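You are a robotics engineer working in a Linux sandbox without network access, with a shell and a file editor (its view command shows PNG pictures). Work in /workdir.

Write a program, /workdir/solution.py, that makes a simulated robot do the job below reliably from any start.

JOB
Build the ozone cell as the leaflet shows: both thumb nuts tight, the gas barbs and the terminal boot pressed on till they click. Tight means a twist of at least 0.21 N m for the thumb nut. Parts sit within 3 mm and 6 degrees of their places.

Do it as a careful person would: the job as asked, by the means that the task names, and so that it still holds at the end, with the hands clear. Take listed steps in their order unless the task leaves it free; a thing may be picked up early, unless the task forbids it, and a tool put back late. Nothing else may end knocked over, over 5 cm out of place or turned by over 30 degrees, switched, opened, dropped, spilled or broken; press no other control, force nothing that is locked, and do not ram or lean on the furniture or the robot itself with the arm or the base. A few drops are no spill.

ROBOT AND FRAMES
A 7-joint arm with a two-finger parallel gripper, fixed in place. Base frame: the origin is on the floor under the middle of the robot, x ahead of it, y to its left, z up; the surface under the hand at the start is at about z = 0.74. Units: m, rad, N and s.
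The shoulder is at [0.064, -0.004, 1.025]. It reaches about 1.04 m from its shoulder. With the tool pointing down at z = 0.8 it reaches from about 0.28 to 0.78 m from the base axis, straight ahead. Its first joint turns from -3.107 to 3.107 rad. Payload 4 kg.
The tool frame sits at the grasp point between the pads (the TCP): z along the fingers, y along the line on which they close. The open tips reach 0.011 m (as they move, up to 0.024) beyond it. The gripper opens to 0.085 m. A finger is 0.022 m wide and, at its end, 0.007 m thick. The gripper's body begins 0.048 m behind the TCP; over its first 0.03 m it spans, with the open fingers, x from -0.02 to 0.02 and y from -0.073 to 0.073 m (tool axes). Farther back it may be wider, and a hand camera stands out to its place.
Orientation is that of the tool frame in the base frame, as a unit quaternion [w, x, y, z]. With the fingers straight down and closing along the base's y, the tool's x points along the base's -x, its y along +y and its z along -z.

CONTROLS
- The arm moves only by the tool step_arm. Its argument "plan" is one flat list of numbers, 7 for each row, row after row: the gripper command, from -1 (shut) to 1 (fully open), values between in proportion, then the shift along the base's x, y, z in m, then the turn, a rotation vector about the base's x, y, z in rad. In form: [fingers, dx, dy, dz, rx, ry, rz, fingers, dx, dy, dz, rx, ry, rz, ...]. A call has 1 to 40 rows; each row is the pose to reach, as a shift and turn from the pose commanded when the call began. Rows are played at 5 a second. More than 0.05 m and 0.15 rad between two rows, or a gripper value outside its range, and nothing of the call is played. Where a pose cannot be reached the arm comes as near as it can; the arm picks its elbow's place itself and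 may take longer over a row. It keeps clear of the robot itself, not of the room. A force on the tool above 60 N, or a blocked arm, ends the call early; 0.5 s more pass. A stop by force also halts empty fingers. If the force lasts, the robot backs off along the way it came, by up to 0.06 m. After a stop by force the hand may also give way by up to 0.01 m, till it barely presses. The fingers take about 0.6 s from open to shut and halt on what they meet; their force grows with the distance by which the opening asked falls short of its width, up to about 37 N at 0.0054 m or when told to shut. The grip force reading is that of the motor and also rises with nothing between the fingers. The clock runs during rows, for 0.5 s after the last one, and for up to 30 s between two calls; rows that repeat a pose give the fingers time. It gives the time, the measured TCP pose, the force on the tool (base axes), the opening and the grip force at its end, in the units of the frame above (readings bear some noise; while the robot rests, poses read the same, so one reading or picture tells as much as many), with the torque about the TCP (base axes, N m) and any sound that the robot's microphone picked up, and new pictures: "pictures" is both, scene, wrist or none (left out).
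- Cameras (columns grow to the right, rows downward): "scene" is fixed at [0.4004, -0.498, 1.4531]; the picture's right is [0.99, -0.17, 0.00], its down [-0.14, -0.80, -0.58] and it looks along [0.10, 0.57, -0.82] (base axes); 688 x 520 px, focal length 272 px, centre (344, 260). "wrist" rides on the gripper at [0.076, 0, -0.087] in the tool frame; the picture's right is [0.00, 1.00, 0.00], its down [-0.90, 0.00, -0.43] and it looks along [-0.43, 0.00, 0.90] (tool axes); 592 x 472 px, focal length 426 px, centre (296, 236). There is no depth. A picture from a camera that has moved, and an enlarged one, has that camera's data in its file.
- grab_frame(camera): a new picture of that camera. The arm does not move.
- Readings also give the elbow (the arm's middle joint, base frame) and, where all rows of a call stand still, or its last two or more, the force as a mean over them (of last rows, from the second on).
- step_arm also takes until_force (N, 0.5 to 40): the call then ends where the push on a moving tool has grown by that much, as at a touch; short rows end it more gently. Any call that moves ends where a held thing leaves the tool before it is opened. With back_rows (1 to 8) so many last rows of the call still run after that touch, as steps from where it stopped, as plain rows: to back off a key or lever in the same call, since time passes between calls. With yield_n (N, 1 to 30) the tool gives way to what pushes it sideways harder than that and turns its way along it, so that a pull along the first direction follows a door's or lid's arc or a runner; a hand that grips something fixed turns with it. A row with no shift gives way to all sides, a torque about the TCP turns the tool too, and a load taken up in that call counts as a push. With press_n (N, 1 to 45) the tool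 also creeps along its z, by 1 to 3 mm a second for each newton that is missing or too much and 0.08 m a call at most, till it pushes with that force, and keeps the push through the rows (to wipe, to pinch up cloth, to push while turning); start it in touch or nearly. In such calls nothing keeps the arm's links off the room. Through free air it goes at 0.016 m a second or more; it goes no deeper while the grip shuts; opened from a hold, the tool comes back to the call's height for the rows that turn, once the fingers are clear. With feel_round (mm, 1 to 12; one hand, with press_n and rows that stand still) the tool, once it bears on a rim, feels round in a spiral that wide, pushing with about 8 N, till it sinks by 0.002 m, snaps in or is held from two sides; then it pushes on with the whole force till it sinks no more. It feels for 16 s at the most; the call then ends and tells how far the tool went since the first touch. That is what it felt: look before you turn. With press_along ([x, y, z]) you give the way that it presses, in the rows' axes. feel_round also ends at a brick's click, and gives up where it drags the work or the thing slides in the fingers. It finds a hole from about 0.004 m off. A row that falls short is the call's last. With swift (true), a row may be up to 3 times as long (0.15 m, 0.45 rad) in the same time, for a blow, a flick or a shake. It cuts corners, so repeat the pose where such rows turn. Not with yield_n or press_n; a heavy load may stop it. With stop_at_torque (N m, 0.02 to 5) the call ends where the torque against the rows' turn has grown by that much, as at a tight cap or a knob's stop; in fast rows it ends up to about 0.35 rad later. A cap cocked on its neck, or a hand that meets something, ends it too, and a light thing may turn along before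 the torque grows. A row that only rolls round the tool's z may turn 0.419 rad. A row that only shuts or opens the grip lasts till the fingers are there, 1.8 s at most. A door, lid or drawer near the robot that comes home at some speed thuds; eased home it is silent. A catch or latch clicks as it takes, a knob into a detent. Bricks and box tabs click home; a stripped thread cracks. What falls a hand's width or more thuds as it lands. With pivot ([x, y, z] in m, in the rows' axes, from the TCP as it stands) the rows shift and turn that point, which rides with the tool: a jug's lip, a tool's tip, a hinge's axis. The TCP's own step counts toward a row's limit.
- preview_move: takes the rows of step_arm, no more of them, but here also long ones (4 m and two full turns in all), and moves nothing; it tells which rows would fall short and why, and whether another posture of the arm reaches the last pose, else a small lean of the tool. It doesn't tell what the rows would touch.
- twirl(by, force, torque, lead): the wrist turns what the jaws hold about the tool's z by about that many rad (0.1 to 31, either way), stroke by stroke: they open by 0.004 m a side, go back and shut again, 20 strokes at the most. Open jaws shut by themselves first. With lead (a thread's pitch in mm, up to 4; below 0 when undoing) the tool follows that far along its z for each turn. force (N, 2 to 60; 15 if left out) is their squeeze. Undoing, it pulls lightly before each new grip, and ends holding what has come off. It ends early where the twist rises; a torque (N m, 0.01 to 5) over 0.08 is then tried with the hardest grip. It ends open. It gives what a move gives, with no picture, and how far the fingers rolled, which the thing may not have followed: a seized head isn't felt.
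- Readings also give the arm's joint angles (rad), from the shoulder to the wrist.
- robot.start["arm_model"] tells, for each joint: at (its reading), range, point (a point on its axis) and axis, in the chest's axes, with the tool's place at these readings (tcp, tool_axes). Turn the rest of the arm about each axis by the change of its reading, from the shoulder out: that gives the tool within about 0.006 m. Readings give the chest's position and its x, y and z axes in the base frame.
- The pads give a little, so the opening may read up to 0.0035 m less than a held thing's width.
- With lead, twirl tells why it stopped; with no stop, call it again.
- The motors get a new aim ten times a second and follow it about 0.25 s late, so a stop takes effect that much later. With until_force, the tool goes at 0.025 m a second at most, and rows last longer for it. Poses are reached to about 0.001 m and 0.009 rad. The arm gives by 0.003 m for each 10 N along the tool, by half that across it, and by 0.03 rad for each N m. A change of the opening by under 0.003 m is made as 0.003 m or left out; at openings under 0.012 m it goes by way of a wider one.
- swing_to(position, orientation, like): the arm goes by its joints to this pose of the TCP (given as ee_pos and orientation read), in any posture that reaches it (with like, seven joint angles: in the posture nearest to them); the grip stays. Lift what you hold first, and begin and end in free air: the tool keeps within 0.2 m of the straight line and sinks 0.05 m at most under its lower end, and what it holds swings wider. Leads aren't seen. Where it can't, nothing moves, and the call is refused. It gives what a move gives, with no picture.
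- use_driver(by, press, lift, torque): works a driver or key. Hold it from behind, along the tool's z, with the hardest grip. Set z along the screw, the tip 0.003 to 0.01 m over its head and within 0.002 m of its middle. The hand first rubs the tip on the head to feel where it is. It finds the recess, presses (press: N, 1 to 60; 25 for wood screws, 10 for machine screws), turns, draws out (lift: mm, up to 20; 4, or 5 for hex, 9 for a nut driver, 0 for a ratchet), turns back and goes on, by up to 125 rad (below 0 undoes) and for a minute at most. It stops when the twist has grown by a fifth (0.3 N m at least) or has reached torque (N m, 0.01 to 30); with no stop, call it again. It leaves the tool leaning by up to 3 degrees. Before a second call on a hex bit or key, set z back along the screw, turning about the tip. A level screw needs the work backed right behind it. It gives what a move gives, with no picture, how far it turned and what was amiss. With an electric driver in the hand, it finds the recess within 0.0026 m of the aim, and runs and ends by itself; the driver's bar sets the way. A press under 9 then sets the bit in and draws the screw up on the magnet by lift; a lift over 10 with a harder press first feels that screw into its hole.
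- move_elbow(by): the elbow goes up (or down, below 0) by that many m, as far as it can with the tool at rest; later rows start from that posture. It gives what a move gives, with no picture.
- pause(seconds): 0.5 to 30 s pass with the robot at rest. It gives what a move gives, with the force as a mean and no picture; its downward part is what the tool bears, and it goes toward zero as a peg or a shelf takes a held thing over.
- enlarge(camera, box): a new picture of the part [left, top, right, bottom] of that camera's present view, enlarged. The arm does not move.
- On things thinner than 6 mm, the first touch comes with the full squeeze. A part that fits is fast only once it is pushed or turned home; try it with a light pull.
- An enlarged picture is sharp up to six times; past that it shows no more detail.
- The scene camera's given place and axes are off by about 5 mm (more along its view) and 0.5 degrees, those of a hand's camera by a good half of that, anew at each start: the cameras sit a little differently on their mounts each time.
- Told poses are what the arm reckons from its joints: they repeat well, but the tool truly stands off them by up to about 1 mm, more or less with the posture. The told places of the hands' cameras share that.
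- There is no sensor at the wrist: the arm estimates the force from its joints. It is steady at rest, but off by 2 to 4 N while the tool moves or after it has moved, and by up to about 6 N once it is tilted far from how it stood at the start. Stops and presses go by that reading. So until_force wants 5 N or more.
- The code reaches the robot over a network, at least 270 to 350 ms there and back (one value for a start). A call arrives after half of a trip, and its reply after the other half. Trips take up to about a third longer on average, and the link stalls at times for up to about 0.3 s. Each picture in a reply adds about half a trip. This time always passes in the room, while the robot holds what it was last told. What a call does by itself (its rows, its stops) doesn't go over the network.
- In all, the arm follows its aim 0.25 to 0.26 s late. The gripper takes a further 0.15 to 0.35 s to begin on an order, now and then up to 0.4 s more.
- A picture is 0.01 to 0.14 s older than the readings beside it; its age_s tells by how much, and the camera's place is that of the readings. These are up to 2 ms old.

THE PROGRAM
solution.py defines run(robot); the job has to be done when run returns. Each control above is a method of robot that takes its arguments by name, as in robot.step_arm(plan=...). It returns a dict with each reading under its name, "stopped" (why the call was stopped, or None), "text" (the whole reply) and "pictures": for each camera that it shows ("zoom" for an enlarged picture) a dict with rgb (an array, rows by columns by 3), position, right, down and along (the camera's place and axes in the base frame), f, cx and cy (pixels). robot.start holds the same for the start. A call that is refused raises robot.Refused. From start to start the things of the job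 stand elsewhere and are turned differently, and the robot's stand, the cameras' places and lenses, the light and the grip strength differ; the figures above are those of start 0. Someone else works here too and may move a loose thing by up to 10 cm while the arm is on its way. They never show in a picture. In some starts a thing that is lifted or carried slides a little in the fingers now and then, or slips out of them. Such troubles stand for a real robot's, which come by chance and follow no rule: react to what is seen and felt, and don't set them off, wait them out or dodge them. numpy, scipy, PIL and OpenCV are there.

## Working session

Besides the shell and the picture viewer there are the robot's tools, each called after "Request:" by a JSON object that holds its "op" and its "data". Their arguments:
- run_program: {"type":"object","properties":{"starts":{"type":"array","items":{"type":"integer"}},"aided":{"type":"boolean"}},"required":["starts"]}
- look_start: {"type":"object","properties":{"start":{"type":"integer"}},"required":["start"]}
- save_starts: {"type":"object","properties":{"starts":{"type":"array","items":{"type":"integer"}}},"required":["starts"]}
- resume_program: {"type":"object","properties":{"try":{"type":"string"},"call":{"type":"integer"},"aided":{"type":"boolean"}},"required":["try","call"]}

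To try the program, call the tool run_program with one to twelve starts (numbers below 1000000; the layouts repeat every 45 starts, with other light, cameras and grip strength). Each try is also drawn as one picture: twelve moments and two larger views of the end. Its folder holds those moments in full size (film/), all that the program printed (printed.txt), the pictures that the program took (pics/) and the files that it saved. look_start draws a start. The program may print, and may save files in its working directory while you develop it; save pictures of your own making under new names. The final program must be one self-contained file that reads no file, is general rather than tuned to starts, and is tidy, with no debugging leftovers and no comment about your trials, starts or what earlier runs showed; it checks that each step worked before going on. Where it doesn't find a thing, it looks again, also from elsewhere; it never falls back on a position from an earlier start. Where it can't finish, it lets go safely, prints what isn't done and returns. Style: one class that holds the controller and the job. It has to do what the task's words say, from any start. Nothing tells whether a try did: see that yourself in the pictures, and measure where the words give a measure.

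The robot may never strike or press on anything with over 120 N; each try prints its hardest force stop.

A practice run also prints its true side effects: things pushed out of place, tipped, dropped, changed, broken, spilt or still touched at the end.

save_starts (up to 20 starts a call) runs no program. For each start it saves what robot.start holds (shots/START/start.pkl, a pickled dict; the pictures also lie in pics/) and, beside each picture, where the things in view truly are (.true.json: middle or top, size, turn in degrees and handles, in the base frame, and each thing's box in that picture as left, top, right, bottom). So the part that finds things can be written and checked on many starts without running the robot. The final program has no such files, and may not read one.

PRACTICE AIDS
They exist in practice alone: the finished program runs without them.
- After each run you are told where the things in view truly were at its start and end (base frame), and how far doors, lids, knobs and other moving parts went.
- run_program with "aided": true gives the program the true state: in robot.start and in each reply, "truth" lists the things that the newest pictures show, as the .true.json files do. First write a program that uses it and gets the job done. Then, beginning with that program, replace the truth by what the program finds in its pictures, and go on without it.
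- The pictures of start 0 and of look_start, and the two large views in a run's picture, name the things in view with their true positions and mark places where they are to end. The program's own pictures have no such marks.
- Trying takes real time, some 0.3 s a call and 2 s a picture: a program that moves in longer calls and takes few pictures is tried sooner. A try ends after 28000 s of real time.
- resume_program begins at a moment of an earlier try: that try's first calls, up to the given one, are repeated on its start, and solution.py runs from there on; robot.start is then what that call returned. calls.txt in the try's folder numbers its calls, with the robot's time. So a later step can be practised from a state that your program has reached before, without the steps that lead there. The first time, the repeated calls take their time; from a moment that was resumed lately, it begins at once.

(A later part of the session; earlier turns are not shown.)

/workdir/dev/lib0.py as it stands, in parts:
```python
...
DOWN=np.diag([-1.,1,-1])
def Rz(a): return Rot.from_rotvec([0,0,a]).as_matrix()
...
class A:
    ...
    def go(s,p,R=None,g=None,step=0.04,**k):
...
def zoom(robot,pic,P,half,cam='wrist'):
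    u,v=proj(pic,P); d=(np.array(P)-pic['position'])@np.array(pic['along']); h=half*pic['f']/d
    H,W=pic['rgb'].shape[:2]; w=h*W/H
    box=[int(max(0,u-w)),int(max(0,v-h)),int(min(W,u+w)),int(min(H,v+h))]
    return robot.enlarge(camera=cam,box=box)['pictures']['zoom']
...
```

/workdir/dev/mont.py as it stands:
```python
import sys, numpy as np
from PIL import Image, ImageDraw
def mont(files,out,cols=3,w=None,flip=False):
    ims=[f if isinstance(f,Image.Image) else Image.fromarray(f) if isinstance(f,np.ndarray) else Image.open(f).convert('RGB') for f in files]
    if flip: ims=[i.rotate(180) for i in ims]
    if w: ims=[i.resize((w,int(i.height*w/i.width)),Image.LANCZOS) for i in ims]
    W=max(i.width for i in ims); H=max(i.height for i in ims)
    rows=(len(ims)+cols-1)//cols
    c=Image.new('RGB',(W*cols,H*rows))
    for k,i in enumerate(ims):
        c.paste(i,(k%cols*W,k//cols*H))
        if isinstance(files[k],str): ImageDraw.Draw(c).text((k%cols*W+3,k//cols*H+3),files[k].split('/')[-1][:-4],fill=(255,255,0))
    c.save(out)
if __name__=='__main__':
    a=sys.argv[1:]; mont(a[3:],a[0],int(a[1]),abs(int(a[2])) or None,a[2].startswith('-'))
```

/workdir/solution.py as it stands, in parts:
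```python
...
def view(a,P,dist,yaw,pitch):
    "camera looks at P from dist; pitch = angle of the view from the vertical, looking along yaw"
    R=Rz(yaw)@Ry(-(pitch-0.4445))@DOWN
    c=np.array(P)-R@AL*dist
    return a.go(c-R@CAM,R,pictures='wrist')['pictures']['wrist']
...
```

View /tmp/a.png

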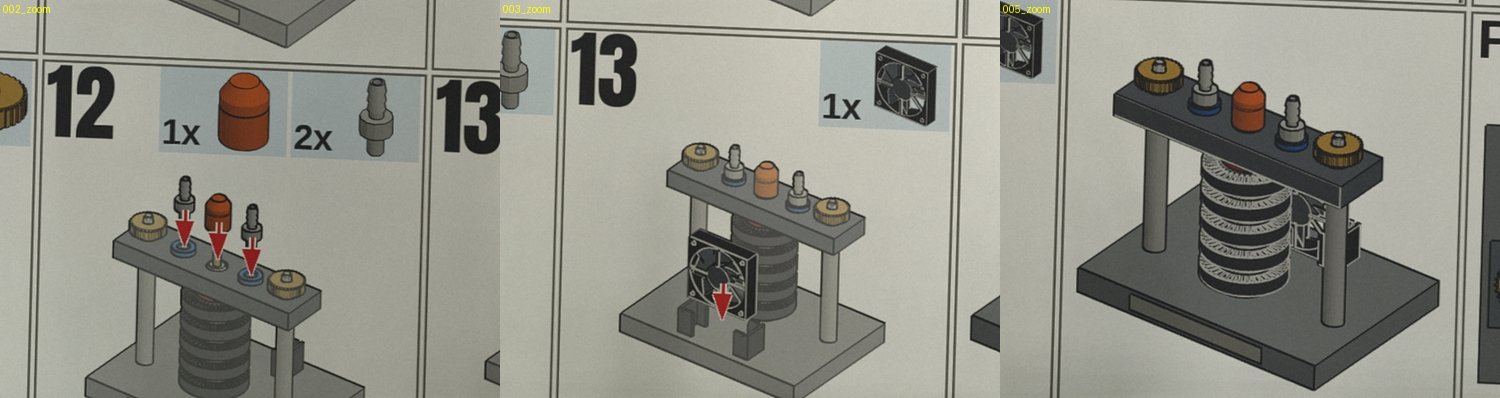

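View /tmp/b.png

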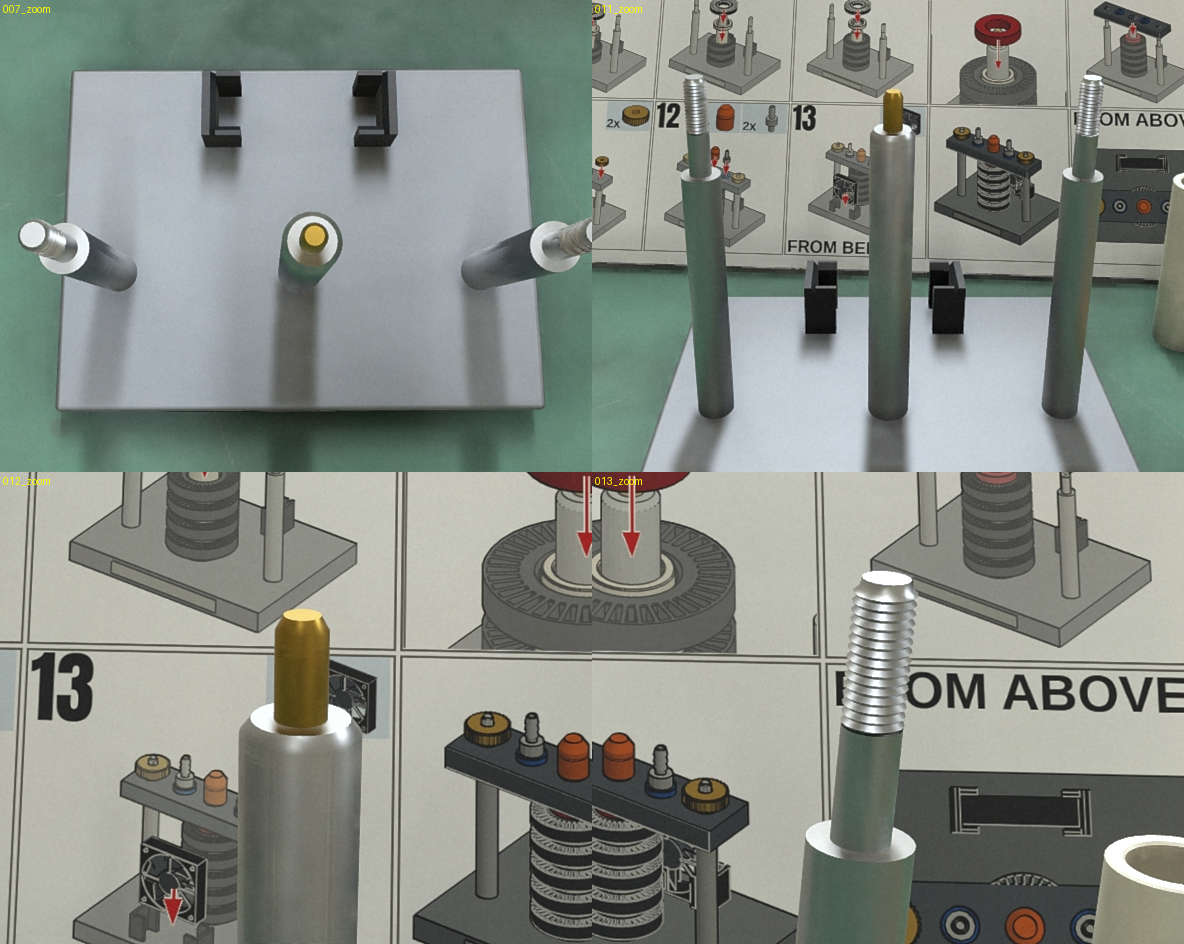

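View /tmp/c.png

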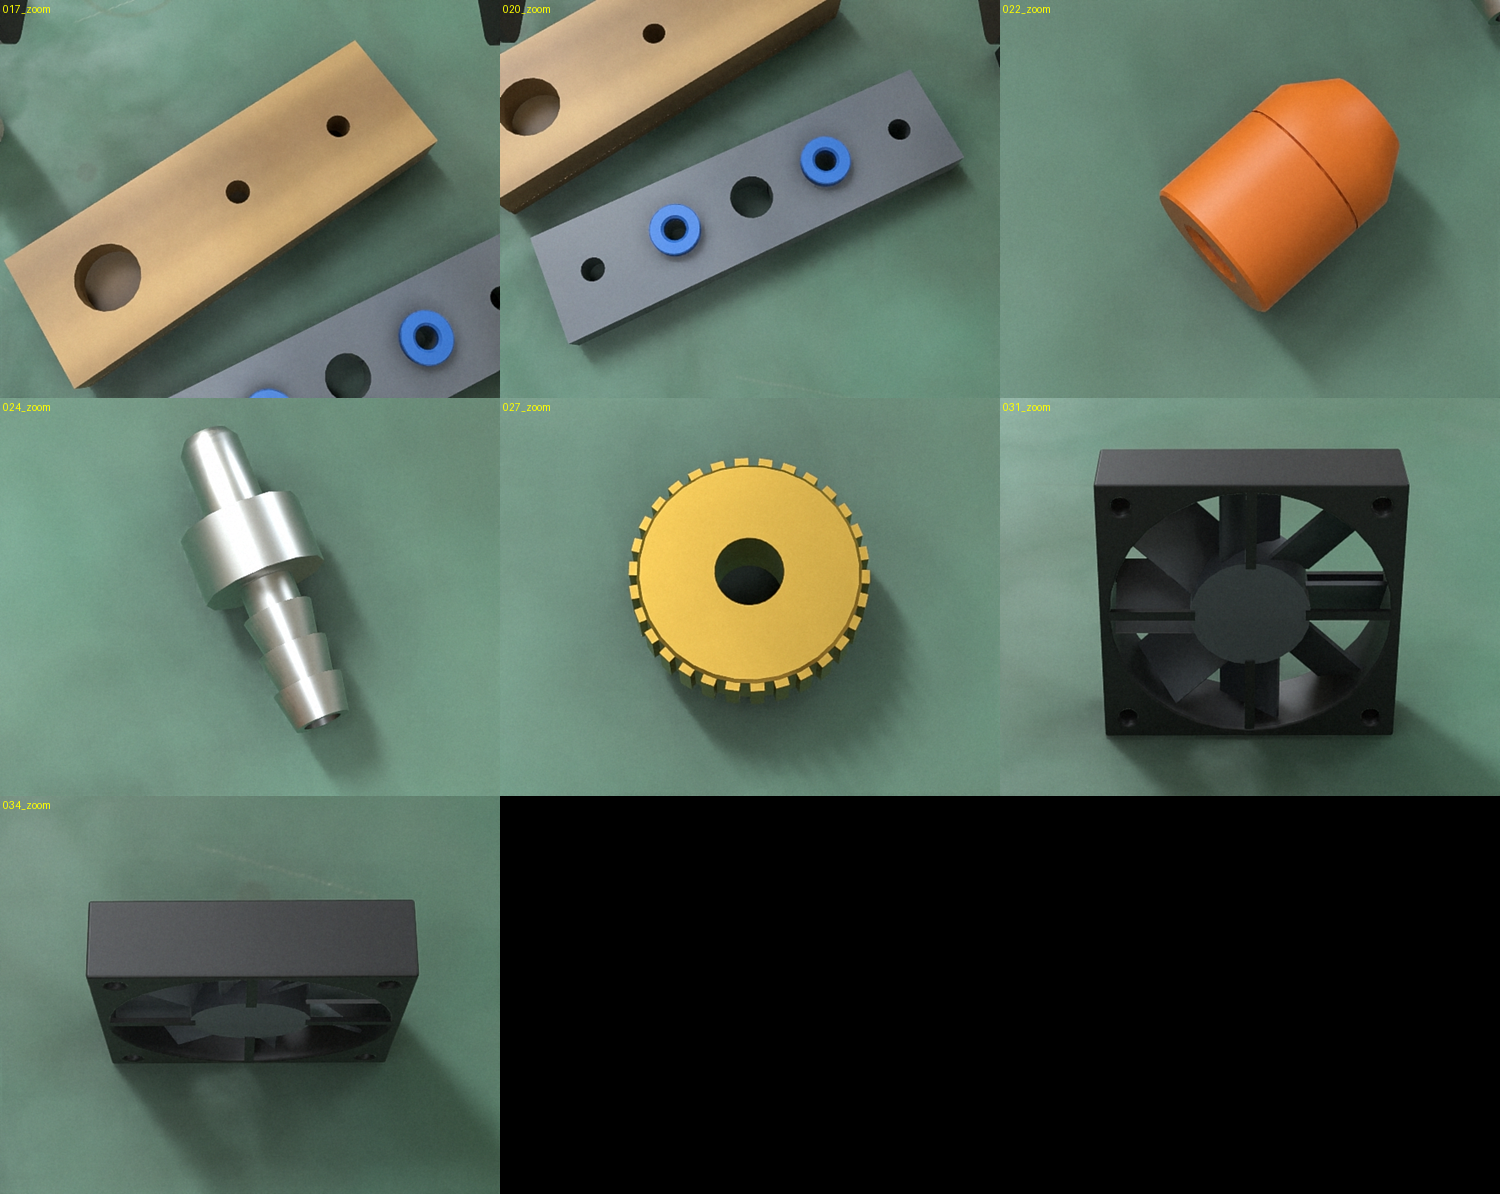

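```bash
cd /workdir; ls runs/004_start0/pics | grep true | head -3; python3 - <<'EOF'
import json,glob
seen={}
for f in glob.glob('runs/004_start0/pics/*.true.json')+glob.glob('shots/*/pics/*.true.json'):
    for t in json.load(open(f))['things']:
        seen.setdefault(t['name'],[]).append(t)
for k,v in seen.items():
    print(k,len(v),set(tuple(t['size']) for t in v),set(t['tilt'] for t in v),set(tuple(t['foot_top_z']) for t in v), set(kk for t in v for kk in t))
    import numpy as np
    c=np.array([t['centre'] for t in v]); r=np.hypot(c[:,0],c[:,1]); print('    ',c.min(0),c.max(0),r.min().round(3),r.max().round(3))
EOF
cat > /tmp/m.py <<'EOF'
import sys; sys.path.insert(0,'/workdir/dev')
from lib0 import *
import json
np.set_printoptions(precision=4,suppress=True)
d='/workdir/runs/004_start0/pics/'
def L(n): return json.load(open(d+n+'_zoom.json'))
def ray(p,uv):
    v=np.array(p['along'])+((uv[0]-p['cx'])*np.array(p['right'])+(uv[1]-p['cy'])*np.array(p['down']))/p['f']
    return np.array(p['position']),v/np.linalg.norm(v)
def tri(*rs):
    A=sum(np.eye(3)-np.outer(v,v) for o,v in rs); b=sum((np.eye(3)-np.outer(v,v))@o for o,v in rs); x=np.linalg.solve(A,b)
    return x,[round(np.linalg.norm(np.cross(x-o,v))*1000,2) for o,v in rs]
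from PIL import Image
def F(n,u,v,s=1):
    W,H=Image.open(d+n+'_zoom.png').size
    k=W/(592 if s==1 else 500)
    return (W-1-u*k,H-1-v*k)
a,b=L('007'),L('011')
for name,p,q in (('postL top',(32,236),(695-592,77)),('pin top',(315,236),(893-592,91)),('postL shoulder',(64,249),(702-592,176)),('electrode top',(314,242),(892-592,131)),
  ('holder L near outer top',(203,134),(806-592,287)),('holder R near outer top',(397,133),(966-592,287)),('holder L far outer top',(203,71),(811-592,262)),('plate far left',(72,71),(699-592,297))):
    print(name,*tri(ray(a,F('007',*p)),ray(b,F('011',*q))))
print(Image.open(d+'007_zoom.png').size,a)
EOF
python3 /tmp/m.py
```

```text
cell base 40 {(0.18, 0.13, 0.158)} {0} {(0.74, 0.898)} {'box', 'yaw', 'centre', 'size', 'name', 'tilt', 'foot_top_z'}
     [ 0.453 -0.141  0.819] [0.67  0.175 0.819] 0.474 0.673
tube seal 80 {(0.034, 0.034, 0.008)} {0} {(0.74, 0.748)} {'box', 'yaw', 'centre', 'size', 'name', 'tilt', 'foot_top_z'}
     [ 0.303 -0.163  0.744] [0.761 0.527 0.744] 0.329 0.836
ceramic tube 40 {(0.024, 0.024, 0.084)} {0} {(0.74, 0.824)} {'box', 'yaw', 'centre', 'size', 'name', 'tilt', 'foot_top_z'}
     [ 0.307 -0.468  0.782] [0.88  0.056 0.782] 0.335 0.921
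cooling disc 200 {(0.056, 0.056, 0.01)} {0} {(0.74, 0.75)} {'box', 'yaw', 'centre', 'size', 'name', 'tilt', 'foot_top_z'}
     [ 0.303 -0.018  0.745] [0.811 0.635 0.745] 0.384 0.92
cell spacer 160 {(0.038, 0.038, 0.008)} {0} {(0.74, 0.748)} {'box', 'yaw', 'centre', 'size', 'name', 'tilt', 'foot_top_z'}
     [ 0.304 -0.224  0.744] [0.743 0.583 0.744] 0.342 0.885
cell head 40 {(0.172, 0.044, 0.021)} {0} {(0.74, 0.761)} {'box', 'yaw', 'centre', 'size', 'name', 'tilt', 'foot_top_z'}
     [ 0.365 -0.566  0.75 ] [0.656 0.086 0.75 ] 0.398 0.85
cell fan 40 {(0.06, 0.06, 0.015)} {90} {(0.74, 0.8)} {'box', 'yaw', 'centre', 'size', 'name', 'tilt', 'foot_top_z'}
     [ 0.334 -0.548  0.77 ] [ 0.615 -0.22   0.77 ] 0.427 0.736
thumb nut 40 {(0.03, 0.03, 0.014)} {0} {(0.74, 0.754)} {'box', 'yaw', 'centre', 'size', 'name', 'tilt', 'foot_top_z'}
     [ 0.321 -0.492  0.747] [0.755 0.162 0.747] 0.35 0.795
postL top [ 0.609  -0.0343  0.8973] [np.float64(0.44), np.float64(0.44)]
pin top [ 0.6093 -0.1016  0.8921] [np.float64(0.03), np.float64(0.03)]
postL shoulder [ 0.6093 -0.0344  0.8608] [np.float64(0.35), np.float64(0.35)]
electrode top [ 0.6093 -0.1017  0.8776] [np.float64(0.33), np.float64(0.33)]
holder L near outer top [ 0.6573 -0.0669  0.7861] [np.float64(0.06), np.float64(0.06)]
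holder R near outer top [ 0.6575 -0.1373  0.786 ] [np.float64(0.03), np.float64(0.03)]
holder L far outer top [ 0.6815 -0.0671  0.7846] [np.float64(0.55), np.float64(0.55)]
plate far left [ 0.6881 -0.0129  0.7615] [np.float64(0.45), np.float64(0.45)]
(592, 472) {'position': [0.5844, -0.0896, 1.129], 'right': [0.0034, 1.0, -0.0028], 'down': [0.9699, -0.0026, 0.2433], 'along': [0.2432, -0.0036, -0.9699], 'f': 966.8, 'cx': 322.1, 'cy': 372.1, 'age_s': 0.045}
```

```bash
cd /workdir; python3 - <<'EOF'
import json,glob, numpy as np
for s in range(20):
    T=json.load(open(f'shots/{s}/pics/000_scene.true.json'))['things']
    b=[t for t in T if t['name']=='cell base'][0]
    far=[(t['name'].split()[-1],t['centre'][:2],round(np.hypot(t['centre'][0]-.06,t['centre'][1]),2)) for t in T if not 0.3<np.hypot(t['centre'][0]-.06,t['centre'][1])<0.7]
    dm=min(np.hypot(a['centre'][0]-c['centre'][0],a['centre'][1]-c['centre'][1])-a['size'][0]/2-c['size'][0]/2 for a in T for c in T if a is not c and a['size'][0]<.1 and c['size'][0]<.1)
    y=np.radians(b['yaw']); R=np.array([[np.cos(y),np.sin(y)],[-np.sin(y),np.cos(y)]])
    db=min(np.linalg.norm(np.maximum(np.abs(R@(np.array(a['centre'][:2])-b['centre'][:2]))-[.09,.065],0))-a['size'][0]/2 for a in T if a['size'][0]<.1)
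    print(s,round(dm,3),round(db,3),far)
EOF
cat dev/lib0.py > solution.py; cat >> solution.py <<'EOF'
def run(robot):
    a=A(robot)
    sc=robot.start['pictures']['scene']
    c=np.array(sc['position']); P=np.array([0.45,0.0,1.05])
    a.go(P)
    for yaw in (0,np.pi/2):
        r=a.go(P,Rz(yaw-0.05)@DOWN)
        print(r['joint angles'],r.get("joints allow a turn about the tool's z of"))
        zoom(robot,sc,P+[0,0,0.09],0.13,'scene')
    r=a.go(P,g=0.0); zoom(robot,sc,P+[0,0,0.09],0.13,'scene')
    for yaw in (2,3,4,5,-1,-2,-3,-4,-5):
        r=robot.preview_move(plan=[1,0,0,0,0,0,yaw/2,1,0,0,0,0,0,yaw]); print(yaw,{k:v for k,v in r.items() if k not in ('truth',)})
    r=robot.preview_move(plan=[1,0.4,0.1,-0.3,0,0,0]); print(r['text'])
    for g in (1,0.5,0,-0.5,-1):
        r=a.go(P,g=g); r=a.go(P,pictures='wrist'); print(g,r['gripper_width'],r['grip_force'])
EOF
```

```text
0 0.028 0.044 [('spacer', [0.323, -0.111], np.float64(0.29)), ('disc', [0.665, 0.356], np.float64(0.7))]
1 0.052 0.025 [('seal', [0.303, -0.129], np.float64(0.28)), ('spacer', [0.345, 0.038], np.float64(0.29)), ('disc', [0.669, 0.392], np.float64(0.72)), ('head', [0.525, -0.537], np.float64(0.71))]
2 0.036 0.033 [('seal', [0.331, -0.004], np.float64(0.27)), ('tube', [0.307, -0.135], np.float64(0.28))]
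3 0.026 0.039 [('disc', [0.61, 0.525], np.float64(0.76))]
4 0.035 0.025 [('seal', [0.745, -0.163], np.float64(0.7)), ('tube', [0.88, -0.272], np.float64(0.86)), ('disc', [0.692, 0.307], np.float64(0.7))]
5 0.03 0.042 [('disc', [0.751, 0.413], np.float64(0.81)), ('disc', [0.68, 0.619], np.float64(0.88)), ('spacer', [0.462, 0.583], np.float64(0.71))]
6 0.024 0.035 [('disc', [0.707, 0.514], np.float64(0.83)), ('disc', [0.512, 0.635], np.float64(0.78)), ('nut', [0.345, 0.057], np.float64(0.29))]
7 0.03 0.046 [('seal', [0.761, 0.335], np.float64(0.78)), ('disc', [0.708, 0.543], np.float64(0.85)), ('disc', [0.461, 0.588], np.float64(0.71))]
8 0.043 0.029 [('seal', [0.621, 0.527], np.float64(0.77)), ('disc', [0.707, 0.307], np.float64(0.72)), ('spacer', [0.699, 0.542], np.float64(0.84)), ('disc', [0.639, 0.397], np.float64(0.7)), ('nut', [0.633, -0.478], np.float64(0.75))]
9 0.025 0.071 [('disc', [0.702, 0.386], np.float64(0.75))]
10 0.041 0.028 [('disc', [0.602, 0.471], np.float64(0.72)), ('spacer', [0.304, 0.16], np.float64(0.29))]
11 0.028 0.04 [('seal', [0.718, 0.428], np.float64(0.78)), ('disc', [0.644, 0.499], np.float64(0.77))]
12 0.036 0.031 []
13 0.03 0.034 []
14 0.035 0.024 [('disc', [0.699, 0.432], np.float64(0.77))]
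15 0.036 0.037 [('disc', [0.753, 0.105], np.float64(0.7)), ('disc', [0.645, 0.39], np.float64(0.7)), ('disc', [0.811, 0.218], np.float64(0.78)), ('head', [0.634, -0.566], np.float64(0.81)), ('nut', [0.755, -0.23], np.float64(0.73))]
16 0.036 0.026 [('disc', [0.713, 0.467], np.float64(0.8))]
17 0.012 0.046 [('spacer', [0.639, 0.482], np.float64(0.75)), ('disc', [0.693, 0.379], np.float64(0.74))]
18 0.048 0.032 [('tube', [0.615, -0.468], np.float64(0.73)), ('spacer', [0.715, 0.281], np.float64(0.71)), ('nut', [0.737, -0.299], np.float64(0.74))]
19 0.032 0.054 []
```

Request:
{"op": "run_program", "data": {"starts": [3], "aided": true}}

```text
start 3: the program ran to its end; ended at 29 s after 27 calls; force stops 0; side effects: none; picture: runs/005_start3/film.png
truly, at the start (base frame, m): cell base middle [0.647, 0.175, 0.819], turned 96.0 degrees; tube seal middle [0.372, -0.039, 0.744], turned 41.0 degrees; tube seal middle [0.595, 0.023, 0.744], turned 33.0 degrees; ceramic tube middle [0.713, -0.084, 0.782], turned -25.0 degrees; cooling disc middle [0.364, 0.438, 0.745], turned -2.0 degrees; cell spacer middle [0.433, -0.026, 0.744], turned 176.0 degrees; cooling disc middle [0.516, 0.065, 0.745], turned 48.0 degrees; cell spacer middle [0.577, -0.075, 0.744], turned 92.0 degrees; cooling disc middle [0.598, 0.365, 0.745], turned -37.0 degrees; cell spacer middle [0.429, 0.291, 0.744], turned 30.0 degrees; cooling disc middle [0.486, 0.478, 0.745], turned -139.0 degrees; cell spacer middle [0.5, 0.183, 0.744], turned -24.0 degrees; cooling disc middle [0.61, 0.525, 0.745], turned 98.0 degrees; cell head middle [0.528, -0.202, 0.75], turned -68.0 degrees; cell fan middle [0.583, -0.364, 0.77], turned -114.0 degrees; thumb nut middle [0.424, 0.162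, 0.747], turned -32.0 degrees
truly, at the end (base frame, m): cell base middle [0.647, 0.175, 0.819], turned 96.0 degrees; tube seal middle [0.372, -0.039, 0.744], turned 41.0 degrees; tube seal middle [0.595, 0.023, 0.744], turned 33.0 degrees; ceramic tube middle [0.713, -0.084, 0.782], turned -25.0 degrees; cooling disc middle [0.364, 0.438, 0.745], turned -2.0 degrees; cell spacer middle [0.433, -0.026, 0.744], turned 176.0 degrees; cooling disc middle [0.516, 0.065, 0.745], turned 48.0 degrees; cell spacer middle [0.577, -0.075, 0.744], turned 92.0 degrees; cooling disc middle [0.598, 0.365, 0.745], turned -37.0 degrees; cell spacer middle [0.429, 0.291, 0.744], turned 30.0 degrees; cooling disc middle [0.486, 0.478, 0.745], turned -139.0 degrees; cell spacer middle [0.5, 0.183, 0.744], turned -24.0 degrees; cooling disc middle [0.61, 0.525, 0.745], turned 98.0 degrees; cell head middle [0.528, -0.202, 0.75], turned -68.0 degrees; cell fan middle [0.583, -0.364, 0.77], turned -114.0 degrees; thumb nut middle [0.424, 0.162, 0.747], turned -32.0 degrees
[-0.281, 0.223, -0.349, 1.607, 0.079, 1.325, 3.016] [6.283, 0.0]
[-0.698, 1.134, -2.124, 1.597, 1.058, 2.049, 3.061] [6.283, 0.0]
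2 {'stopped': None, 'text': 'would fall short: row 1, 2 (row 1: joint 6, 7 at its end (1 is at the shoulder); short by 0.001 m and 0.995 rad; another posture of the arm reaches the last pose)', 'would fall short': 'row 1, 2 (row 1: joint 6, 7 at its end (1 is at the shoulder); short by 0.001 m and 0.995 rad; another posture of the arm reaches the last pose)', 'pictures': {}}
3 {'stopped': None, 'text': 'would fall short: row 1, 2 (row 1: joint 6, 7 at its end (1 is at the shoulder); short by 0.001 m and 1.484 rad; another posture of the arm reaches the last pose)', 'would fall short': 'row 1, 2 (row 1: joint 6, 7 at its end (1 is at the shoulder); short by 0.001 m and 1.484 rad; another posture of the arm reaches the last pose)', 'pictures': {}}
4 {'stopped': None, 'text': 'would fall short: row 1, 2 (row 1: joint 6, 7 at its end (1 is at the shoulder); short by 0.001 m and 1.99 rad; another posture of the arm reaches the last pose)', 'would fall short': 'row 1, 2 (row 1: joint 6, 7 at its end (1 is at the shoulder); short by 0.001 m and 1.99 rad; another posture of the arm reaches the last pose)', 'pictures': {}}
5 {'stopped': None, 'text': 'would fall short: row 1, 2 (row 1: joint 6, 7 at its end (1 is at the shoulder); short by 0.001 m and 2.496 rad; another posture of the arm reaches the last pose)', 'would fall short': 'row 1, 2 (row 1: joint 6, 7 at its end (1 is at the shoulder); short by 0.001 m and 2.496 rad; another posture of the arm reaches the last pose)', 'pictures': {}}
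-1 {'stopped': None, 'text': 'every row is in reach', 'every row is in reach': '', 'pictures': {}}
-2 {'stopped': None, 'text': 'every row is in reach', 'every row is in reach': '', 'pictures': {}}
-3 {'stopped': None, 'text': 'every row is in reach', 'every row is in reach': '', 'pictures': {}}
-4 {'stopped': None, 'text': 'every row is in reach', 'every row is in reach': '', 'pictures': {}}
-5 {'stopped': None, 'text': 'every row is in reach', 'every row is in reach': '', 'pictures': {}}
would fall short: row 1 (row 1: joint 6, 7 at its end (1 is at the shoulder); short by 0.487 m and 0.0 rad; no clear posture reaches the last pose from here; it does with the tool turned by [-0.244, -0.454, 0.0] rad about the base axes)
1 0.0852 0.0
0.5 0.0644 0.1
0 0.0423 0.1
-0.5 0.0213 0.1
-1 0.0 29.1
```

```bash
cd /workdir/runs/005_start3/pics; python3 /workdir/dev/mont.py /tmp/a.png 3 500 $(ls *zoom.png) $(ls *wrist.png | sed -n '2p;4p;6p')
```

```text
(no output)
```

View /tmp/a.png

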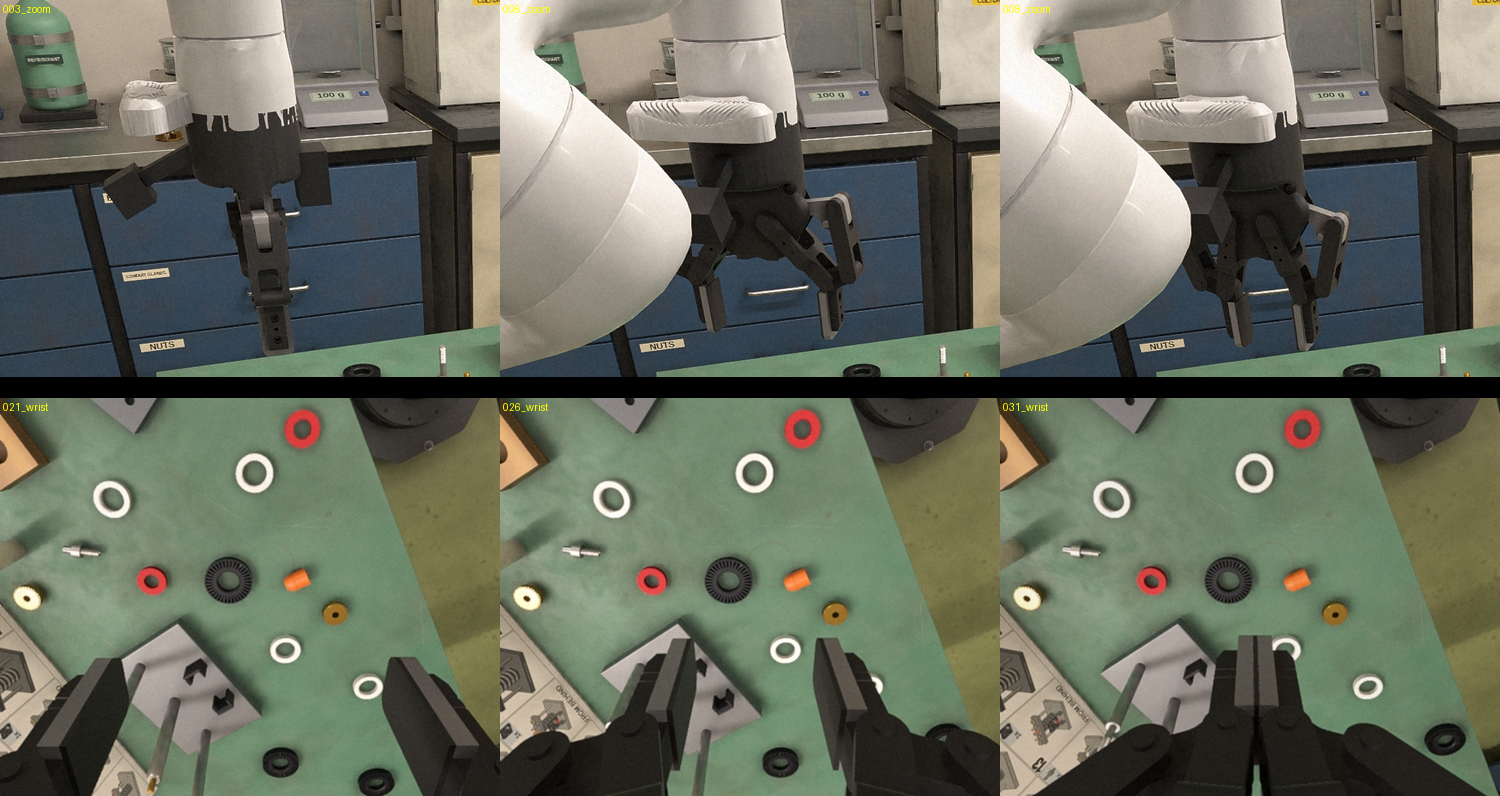

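```bash
cd /workdir
cat > dev/lib1.py <<'EOF'
import numpy as np, time
from scipy.spatial.transform import Rotation
np.set_printoptions(precision=4,suppress=True,linewidth=150)
def rot(v): return Rotation.from_rotvec(v).as_matrix()
def rotvec(R): return Rotation.from_matrix(R).as_rotvec()
def qR(q): return Rotation.from_quat(q,scalar_first=True).as_matrix()
def axes(heading,lean=0.): return rot([0,0,heading])@rot([0,-lean,0])@np.diag([1.,-1,-1])
CAM=np.array([0.076,0,-0.087]); AL=np.array([-0.43,0,0.903])
def proj(pic,P):
    d=np.asarray(P,float)-np.array(pic['position']); z=d@np.array(pic['along'])
    return np.stack([pic['cx']+pic['f']*(d@np.array(pic['right']))/z, pic['cy']+pic['f']*(d@np.array(pic['down']))/z],-1)
def back(pic,uv,z):
    uv=np.asarray(uv,float)
    d=np.array(pic['along'])+((uv[...,:1]-pic['cx'])*np.array(pic['right'])+(uv[...,1:]-pic['cy'])*np.array(pic['down']))/pic['f']
    o=np.array(pic['position']); return o+d*((z-o[2])/d[...,2:])
def ik(p,R,swivel=0.):
    S=np.array([0.06,0,1.025]); W=np.array(p)-R[:,2]*0.3096-S; d=np.linalg.norm(W); a,b=0.4208,0.3143
    if d>a+b-1e-4: d=a+b-1e-4
    n=W/np.linalg.norm(W); up=np.array([0,0,1.])-n*n[2]; up/=np.linalg.norm(up); up=rot(n*swivel)@up
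    k=(a*a-b*b+d*d)/(2*d); E=n*k+up*np.sqrt(a*a-k*k); U=E/a; Fo=(n*d-E)/b
    q1=np.arctan2(U[1],U[0]); q2=np.arccos(U[2])
    if np.cos(q1-np.arctan2(W[1],W[0]))<0: q1-=np.sign(q1)*np.pi; q2=-q2
    M=rot([0,0,q1])@rot([0,q2,0]); f=M.T@Fo; q3=np.arctan2(f[1],f[0]); q4=np.arccos(f[2])
    M=M@rot([0,0,q3])@rot([0,q4,0]); t=M.T@R[:,2]; q5=np.arctan2(t[1],t[0]); q6=np.arccos(t[2])
    if abs(q5)>np.pi/2: q5-=np.sign(q5)*np.pi; q6=-q6
    M=M@rot([0,0,q5])@rot([0,q6,0]); x=M.T@R[:,0]; q7=np.arctan2(-x[1],-x[0])
    return np.array([q1,q2,-q3,q4,-q5,q6,-q7])
class A:
    def __init__(s,robot):
        s.robot=robot; s.g=1; s.up(robot.start)
    def up(s,r):
        s.r=r; s.p=np.array(r['ee_pos']); s.R=qR(r['orientation']); s.q=np.array(r['joint angles']); return r
    def go(s,p=None,R=None,g=None,step=0.04,hold=1,**k):
        R=s.R if R is None else R; p=s.p if p is None else np.array(p,float)
        g=s.g if g is None else g
        d=p-s.p; rv=rotvec(R@s.R.T)
        n=max(1,int(np.ceil(max(np.linalg.norm(d)/step,np.linalg.norm(rv)/0.13))))
        plan=[]
        for i in range(1,n+1): plan+= [g,*(d*i/n),*(rv*i/n)]
        plan+=[g,*d,*rv]*hold; s.g=g
        return s.up(s.robot.step_arm(plan=[float(x) for x in plan],**k))
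    def swing(s,p,R,swivel=0.):
        return s.up(s.robot.swing_to(position=[float(x) for x in p],orientation=[float(x) for x in Rotation.from_matrix(R).as_quat(scalar_first=True)],like=[float(x) for x in ik(p,R,swivel)]))
    def w(s,width): return float(np.clip(width/0.085*2-1,-1,1))
    def pic(s,cam='wrist'): return s.robot.grab_frame(camera=cam)['pictures'][cam]
    def zoom(s,pic,P,half,cam='wrist'):
        u,v=proj(pic,P); d=(np.array(P)-pic['position'])@np.array(pic['along']); h=half*pic['f']/d
        H,W=pic['rgb'].shape[:2]; w=h*W/H
        return s.robot.enlarge(camera=cam,box=[int(max(0,u-w)),int(max(0,v-h)),int(min(W,u+w)),int(min(H,v+h))])['pictures']['zoom']
    def say(s,tag=''):
        r=s.r; print(tag,'t',r['clock'],'p',s.p,'F',r['ft_force'],'w',r['gripper_width'],r['grip_force'],'stop:',r['stopped'],{k:v for k,v in r.items() if k not in ('truth','text','pictures','stopped','clock','ee_pos','orientation','ft_force','moment','gripper_width','grip_force','joint angles','elbow','chest position','chest axes','arm_model',"joints allow a turn about the tool's z of")} or '')
EOF
cat dev/lib1.py > solution.py; cat >> solution.py <<'EOF'
def run(robot):
    a=A(robot); t0=time.time()
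    print(a.q, ik(a.p,a.R))
    for phi in (0.8,0.4,0,-0.4,-0.8):
        R=axes(phi,0.44); c=np.array([0.06+0.55*np.cos(phi),0.55*np.sin(phi),1.29]); p=c-R@CAM
        a.swing(p,R); print(a.r['clock'],a.p-p,rotvec(a.R@R.T),a.q,ik(p,R),round(time.time()-t0,1))
        a.pic()
    print(a.r['text'])
    R=axes(0.); P=np.array([0.5,0.02,0.95]); a.swing(P,R); print(a.r['clock'],a.p-P,a.q)
    P[2]=0.78
    for i in range(3):
        a.go(P,R); print(a.r['clock'],(a.p-P)*1000,rotvec(a.R@R.T),a.q,a.r['ft_force'])
    for w in (0.085,0.07,0.056,0.038,0.02,0.0):
        a.go(P,R,g=a.w(w),hold=4); a.say('free')
        a.go(P-[0,0,0.035],R,step=0.002,until_force=5); a.say(f'touch {w}')
    a.go(P+[0,0,.1],R,g=1); print(round(time.time()-t0,1))
EOF
```

```text
(no output)
```

Request:
{"op": "run_program", "data": {"starts": [0], "aided": true}}

```text
start 0: the program ran to its end; ended at 59 s after 27 calls; force stops 0; side effects: none; picture: runs/006_start0/film.png
truly, at the start (base frame, m): cell base middle [0.624, -0.1, 0.819], turned -90.0 degrees; tube seal middle [0.398, 0.15, 0.744], turned 107.0 degrees; tube seal middle [0.336, 0.389, 0.744], turned -118.0 degrees; ceramic tube middle [0.685, -0.246, 0.782], turned 139.0 degrees; cooling disc middle [0.409, 0.392, 0.745], turned 178.0 degrees; cell spacer middle [0.479, 0.152, 0.744], turned 131.0 degrees; cooling disc middle [0.361, 0.298, 0.745], turned 86.0 degrees; cell spacer middle [0.323, -0.111, 0.744], turned -146.0 degrees; cooling disc middle [0.518, 0.298, 0.745], turned 129.0 degrees; cell spacer middle [0.653, 0.06, 0.744], turned -62.0 degrees; cooling disc middle [0.665, 0.356, 0.745], turned -86.0 degrees; cell spacer middle [0.525, 0.453, 0.744], turned -1.0 degrees; cooling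 disc middle [0.616, 0.216, 0.745], turned 106.0 degrees; cell head middle [0.509, -0.32, 0.75], turned -99.0 degrees; cell fan middle [0.487, -0.478, 0.77], turned -114.0 degrees; thumb nut middle [0.45, 0.061, 0.747], turned 22.0 degrees
truly, at the end (base frame, m): cell base middle [0.624, -0.1, 0.819], turned -90.0 degrees; tube seal middle [0.398, 0.15, 0.744], turned 107.0 degrees; tube seal middle [0.336, 0.389, 0.744], turned -118.0 degrees; ceramic tube middle [0.685, -0.246, 0.782], turned 139.0 degrees; cooling disc middle [0.409, 0.392, 0.745], turned 178.0 degrees; cell spacer middle [0.479, 0.152, 0.744], turned 131.0 degrees; cooling disc middle [0.361, 0.298, 0.745], turned 86.0 degrees; cell spacer middle [0.323, -0.111, 0.744], turned -146.0 degrees; cell spacer middle [0.653, 0.06, 0.744], turned -62.0 degrees; cooling disc middle [0.616, 0.216, 0.745], turned 106.0 degrees; cell head middle [0.509, -0.32, 0.75], turned -99.0 degrees; cell fan middle [0.487, -0.478, 0.77], turned -114.0 degrees; thumb nut middle [0.45, 0.061, 0.747], turned 22.0 degrees; gas barb middle [0.424, -0.172, 0.748], turned 129.0 degrees; thumb nut middle [0.318, -0.218, 0.747], turned -30.0 degrees; gas barb middle [0.371, -0.404, 0.748], turned 167.0 degrees
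.7799] F [-0.2, -0.6, -1.9] w 0.0704 0.1 stop: None {'mean force': [-0.15, -0.37, -1.17]}
touch 0.07 t 38.0 p [0.5003 0.0204 0.7561] F [0.7, -1.5, -0.7] w 0.0704 0.6 stop: stopped in row 15: the force on the tool changed by as much as was asked; the commanded pose now lies on the row's line, as far along as the tool got {'stopped in row 15': "the force on the tool changed by as much as was asked; the commanded pose now lies on the row's line, as far along as the tool got"}
free t 39.9 p [0.4999 0.0196 0.7801] F [0.8, -0.4, -1.6] w 0.0564 0.1 stop: None {'mean force': [0.67, -0.57, -1.12]}
touch 0.056 t 43.3 p [0.4997 0.0198 0.7598] F [0.7, -1.1, -1.0] w 0.0564 0.1 stop: stopped in row 13: the force on the tool changed by as much as was asked; the commanded pose now lies on the row's line, as far along as the tool got {'stopped in row 13': "the force on the tool changed by as much as was asked; the commanded pose now lies on the row's line, as far along as the tool got"}
free t 45.1 p [0.4999 0.0204 0.7804] F [-0.2, 0.8, -1.7] w 0.0384 0.0 stop: None {'mean force': [0.31, 0.42, -1.88]}
touch 0.038 t 48.2 p [0.4997 0.0206 0.7626] F [1.0, -0.5, 1.9] w 0.0384 0.1 stop: stopped in row 11: the force on the tool changed by as much as was asked; the commanded pose now lies on the row's line, as far along as the tool got {'stopped in row 11': "the force on the tool changed by as much as was asked; the commanded pose now lies on the row's line, as far along as the tool got"}
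free t 50.0 p [0.5006 0.0191 0.7802] F [2.1, -0.5, -0.7] w 0.0204 0.1 stop: None {'mean force': [2.14, -0.63, -0.53]}
touch 0.02 t 52.9 p [0.4998 0.0197 0.764 ] F [0.5, -1.2, 1.2] w 0.0204 0.1 stop: stopped in row 10: the force on the tool changed by as much as was asked; the commanded pose now lies on the row's line, as far along as the tool got {'stopped in row 10': "the force on the tool changed by as much as was asked; the commanded pose now lies on the row's line, as far along as the tool got"}
free t 54.8 p [0.5004 0.02   0.7798] F [1.5, 1.0, -2.1] w 0.0 26.9 stop: None {'mean force': [1.06, 0.77, -1.98]}
touch 0.0 t 57.7 p [0.4997 0.02   0.7639] F [-0.6, -1.6, -0.5] w 0.0 27.3 stop: stopped in row 10: the force on the tool changed by as much as was asked; the commanded pose now lies on the row's line, as far along as the tool got {'stopped in row 10': "the force on the tool changed by as much as was asked; the commanded pose now lies on the row's line, as far along as the tool got"}
30.5
```

```bash
cd /workdir; cat $(ls -d runs/* | tail -1)/printed.txt | cut -c1-260 | head -22
```

```text
[ 0.822  0.286 -0.052  1.454  0.016  1.401  2.267] [ 0.8634  0.285   0.      1.4553 -0.      1.4013  2.2782]
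7.4 [ 0.0002 -0.0001  0.0003] [0.0014 0.0007 0.002 ] [ 0.834  0.173  0.051  1.333 -0.016  1.196  0.016] [ 0.8     0.1737 -0.      1.3348  0.      1.1931 -0.    ] 3.4
9.9 [ 0.0005 -0.0001 -0.0003] [-0.0034 -0.0011  0.0036] [ 0.389  0.175 -0.009  1.335  0.002  1.192  0.005] [ 0.4     0.1737 -0.      1.3348  0.      1.1931  0.    ] 5.1
12.5 [ 0.0004 -0.0003 -0.0002] [-0.002   0.0005 -0.0004] [-0.002  0.175  0.002  1.333  0.     1.192  0.003] [ 0.      0.1737 -0.      1.3348 -0.      1.1931  0.    ] 6.7
15.2 [0.0002 0.     0.0001] [-0.0013 -0.0002 -0.0007] [-0.374  0.173  0.037  1.337 -0.01   1.19   0.009] [-0.4     0.1737  0.      1.3348 -0.      1.1931 -0.    ] 8.4
18.0 [-0.0001  0.     -0.0001] [ 0.0018 -0.0007  0.0006] [-0.791  0.173  0.021  1.335 -0.012  1.194  0.012] [-0.8     0.1737  0.      1.3348 -0.      1.1931  0.    ] 10.0
clock: 18.0
ee_pos: [0.421, -0.3718, 1.1788]
orientation: [0.084, 0.899, -0.38, 0.201]
ft_force: [0.8, -1.2, -0.3]
moment: [0.21, 0.12, -0.08]
gripper_width: 0.0852
grip_force: 0.0
joint angles: [-0.791, 0.173, 0.021, 1.335, -0.012, 1.194, 0.012]
elbow: [0.1071, -0.0551, 1.439]
chest position: [0.0001, -0.0001, 1.0248]
chest axes: [[1.0, 0.0, 0.0], [0.0, 1.0, 0.0], [0.0, 0.0, 1.0]]
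21.6 [ 0.      0.     -0.0004] [ 0.04   0.405 -0.005  1.674  0.005  1.065 -0.047]
23.7 [-0.4  0.8 -0.3] [ 0.006 -0.002 -0.002] [ 0.035  0.684 -0.009  1.873  0.002  0.585 -0.044] [-0.8, -0.8, -0.5]
24.9 [ 0.9 -0.5  1.2] [-0.004 -0.002  0.   ] [ 0.044  0.682 -0.002  1.868  0.007  0.592 -0.051] [-1.3, -1.4, 0.2]
26.2 [-0.7  0.  -0.3] [ 0.004  0.004 -0.002] [ 0.035  0.686 -0.007  1.868  0.003  0.592 -0.045] [0.7, -0.8, -1.5]
free t 28.0 p [0.5003 0.0199 0.7797] F [-0.5, 0.0, -1.7] w 0.0852 0.1 stop: None {'mean force': [-0.39, -0.02, -1.75]}
```

```bash
cd /workdir; grep "touch 0.085" $(ls -d runs/* | tail -1)/printed.txt | cut -c1-80; cat dev/lib1.py > solution.py; cat >> solution.py <<'EOF'
def run(robot):
    a=A(robot); f=open('log.txt','w')
    R=axes(0.); P=np.array([0.55,0.1,0.95]); a.swing(P,R); cmd=P.copy()
    def st(d,n=1,hold=1,tag='',**k):
        nonlocal cmd
        d=np.array(d,float)/1000; plan=[]
        for i in range(1,n+1): plan+=[1,*(d*i/n),0,0,0]
        plan+=[1,*d,0,0,0]*hold
        a.up(robot.step_arm(plan=[float(x) for x in plan],**k)); cmd=cmd+d
        print(tag,d*1000,'err',np.round((a.p-cmd)*1000,1),np.round(rotvec(a.R@R.T)*1000),a.r['ft_force'],file=f)
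    for i in range(3): st([0,0,0])
    st([0,0,0],hold=8,tag='long')
    a.up(robot.pause(seconds=2)); print('pause',np.round((a.p-cmd)*1000,1),file=f)
    for i in range(6): st([0.3,0,0])
    for i in range(6): st([0,-0.3,0])
    for i in range(4): st([0,0,-5],n=3)
    for i in range(3): st([0,0,-10],n=10,hold=0)
    for i in range(3): st([0,0,10],n=1,hold=0)
    for i in range(2): st([0,0,-10],n=5,hold=0,until_force=6,tag='uf')
    f.close()
EOF
```

```text
touch 0.085 t 32.3 p [0.5    0.0195 0.751 ] F [-1.0, -1.1, -0.8] w 0.0852 0.0 st
```

Request:
{"op": "run_program", "data": {"starts": [1]}}

```text
start 1: the program ran to its end; ended at 55 s after 30 calls; force stops 0; side effects: none; picture: runs/007_start1/film.png
truly, at the start (base frame, m): cell base middle [0.528, -0.104, 0.819], turned 174.0 degrees; tube seal middle [0.303, -0.129, 0.744], turned -39.0 degrees; tube seal middle [0.356, -0.051, 0.744], turned 24.0 degrees; ceramic tube middle [0.518, -0.242, 0.782], turned -163.0 degrees; cooling disc middle [0.318, 0.403, 0.745], turned 101.0 degrees; cell spacer middle [0.454, 0.418, 0.744], turned -102.0 degrees; cooling disc middle [0.351, 0.236, 0.745], turned -17.0 degrees; cell spacer middle [0.394, 0.113, 0.744], turned -101.0 degrees; cooling disc middle [0.721, 0.207, 0.745], turned 96.0 degrees; cell spacer middle [0.345, 0.038, 0.744], turned 20.0 degrees; cooling disc middle [0.521, 0.068, 0.745], turned -34.0 degrees; cell spacer middle [0.602, 0.156, 0.744], turned -4.0 degrees; cooling disc middle [0.669, 0.392, 0.745], turned -105.0 degrees; cell head middle [0.525, -0.537, 0.75], turned -112.0 degrees; cell fan middle [0.406, -0.467, 0.77], turned -56.0 degrees; thumb nut middle [0.393, -0.145, 0.747], turned 38.0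 degrees
truly, at the end (base frame, m): cell base middle [0.528, -0.104, 0.819], turned 174.0 degrees; tube seal middle [0.303, -0.129, 0.744], turned -39.0 degrees; tube seal middle [0.356, -0.051, 0.744], turned 24.0 degrees; ceramic tube middle [0.518, -0.242, 0.782], turned -163.0 degrees; cooling disc middle [0.318, 0.403, 0.745], turned 101.0 degrees; cell spacer middle [0.454, 0.418, 0.744], turned -102.0 degrees; cooling disc middle [0.351, 0.236, 0.745], turned -17.0 degrees; cell spacer middle [0.394, 0.113, 0.744], turned -101.0 degrees; cooling disc middle [0.721, 0.207, 0.745], turned 96.0 degrees; cell spacer middle [0.345, 0.038, 0.744], turned 20.0 degrees; cooling disc middle [0.521, 0.068, 0.745], turned -34.0 degrees; cell spacer middle [0.602, 0.156, 0.744], turned -4.0 degrees; cooling disc middle [0.669, 0.392, 0.745], turned -105.0 degrees; cell head middle [0.525, -0.537, 0.75], turned -112.0 degrees; cell fan middle [0.406, -0.467, 0.77], turned -56.0 degrees; thumb nut middle [0.393, -0.145, 0.747], turned 38.0 degrees
```

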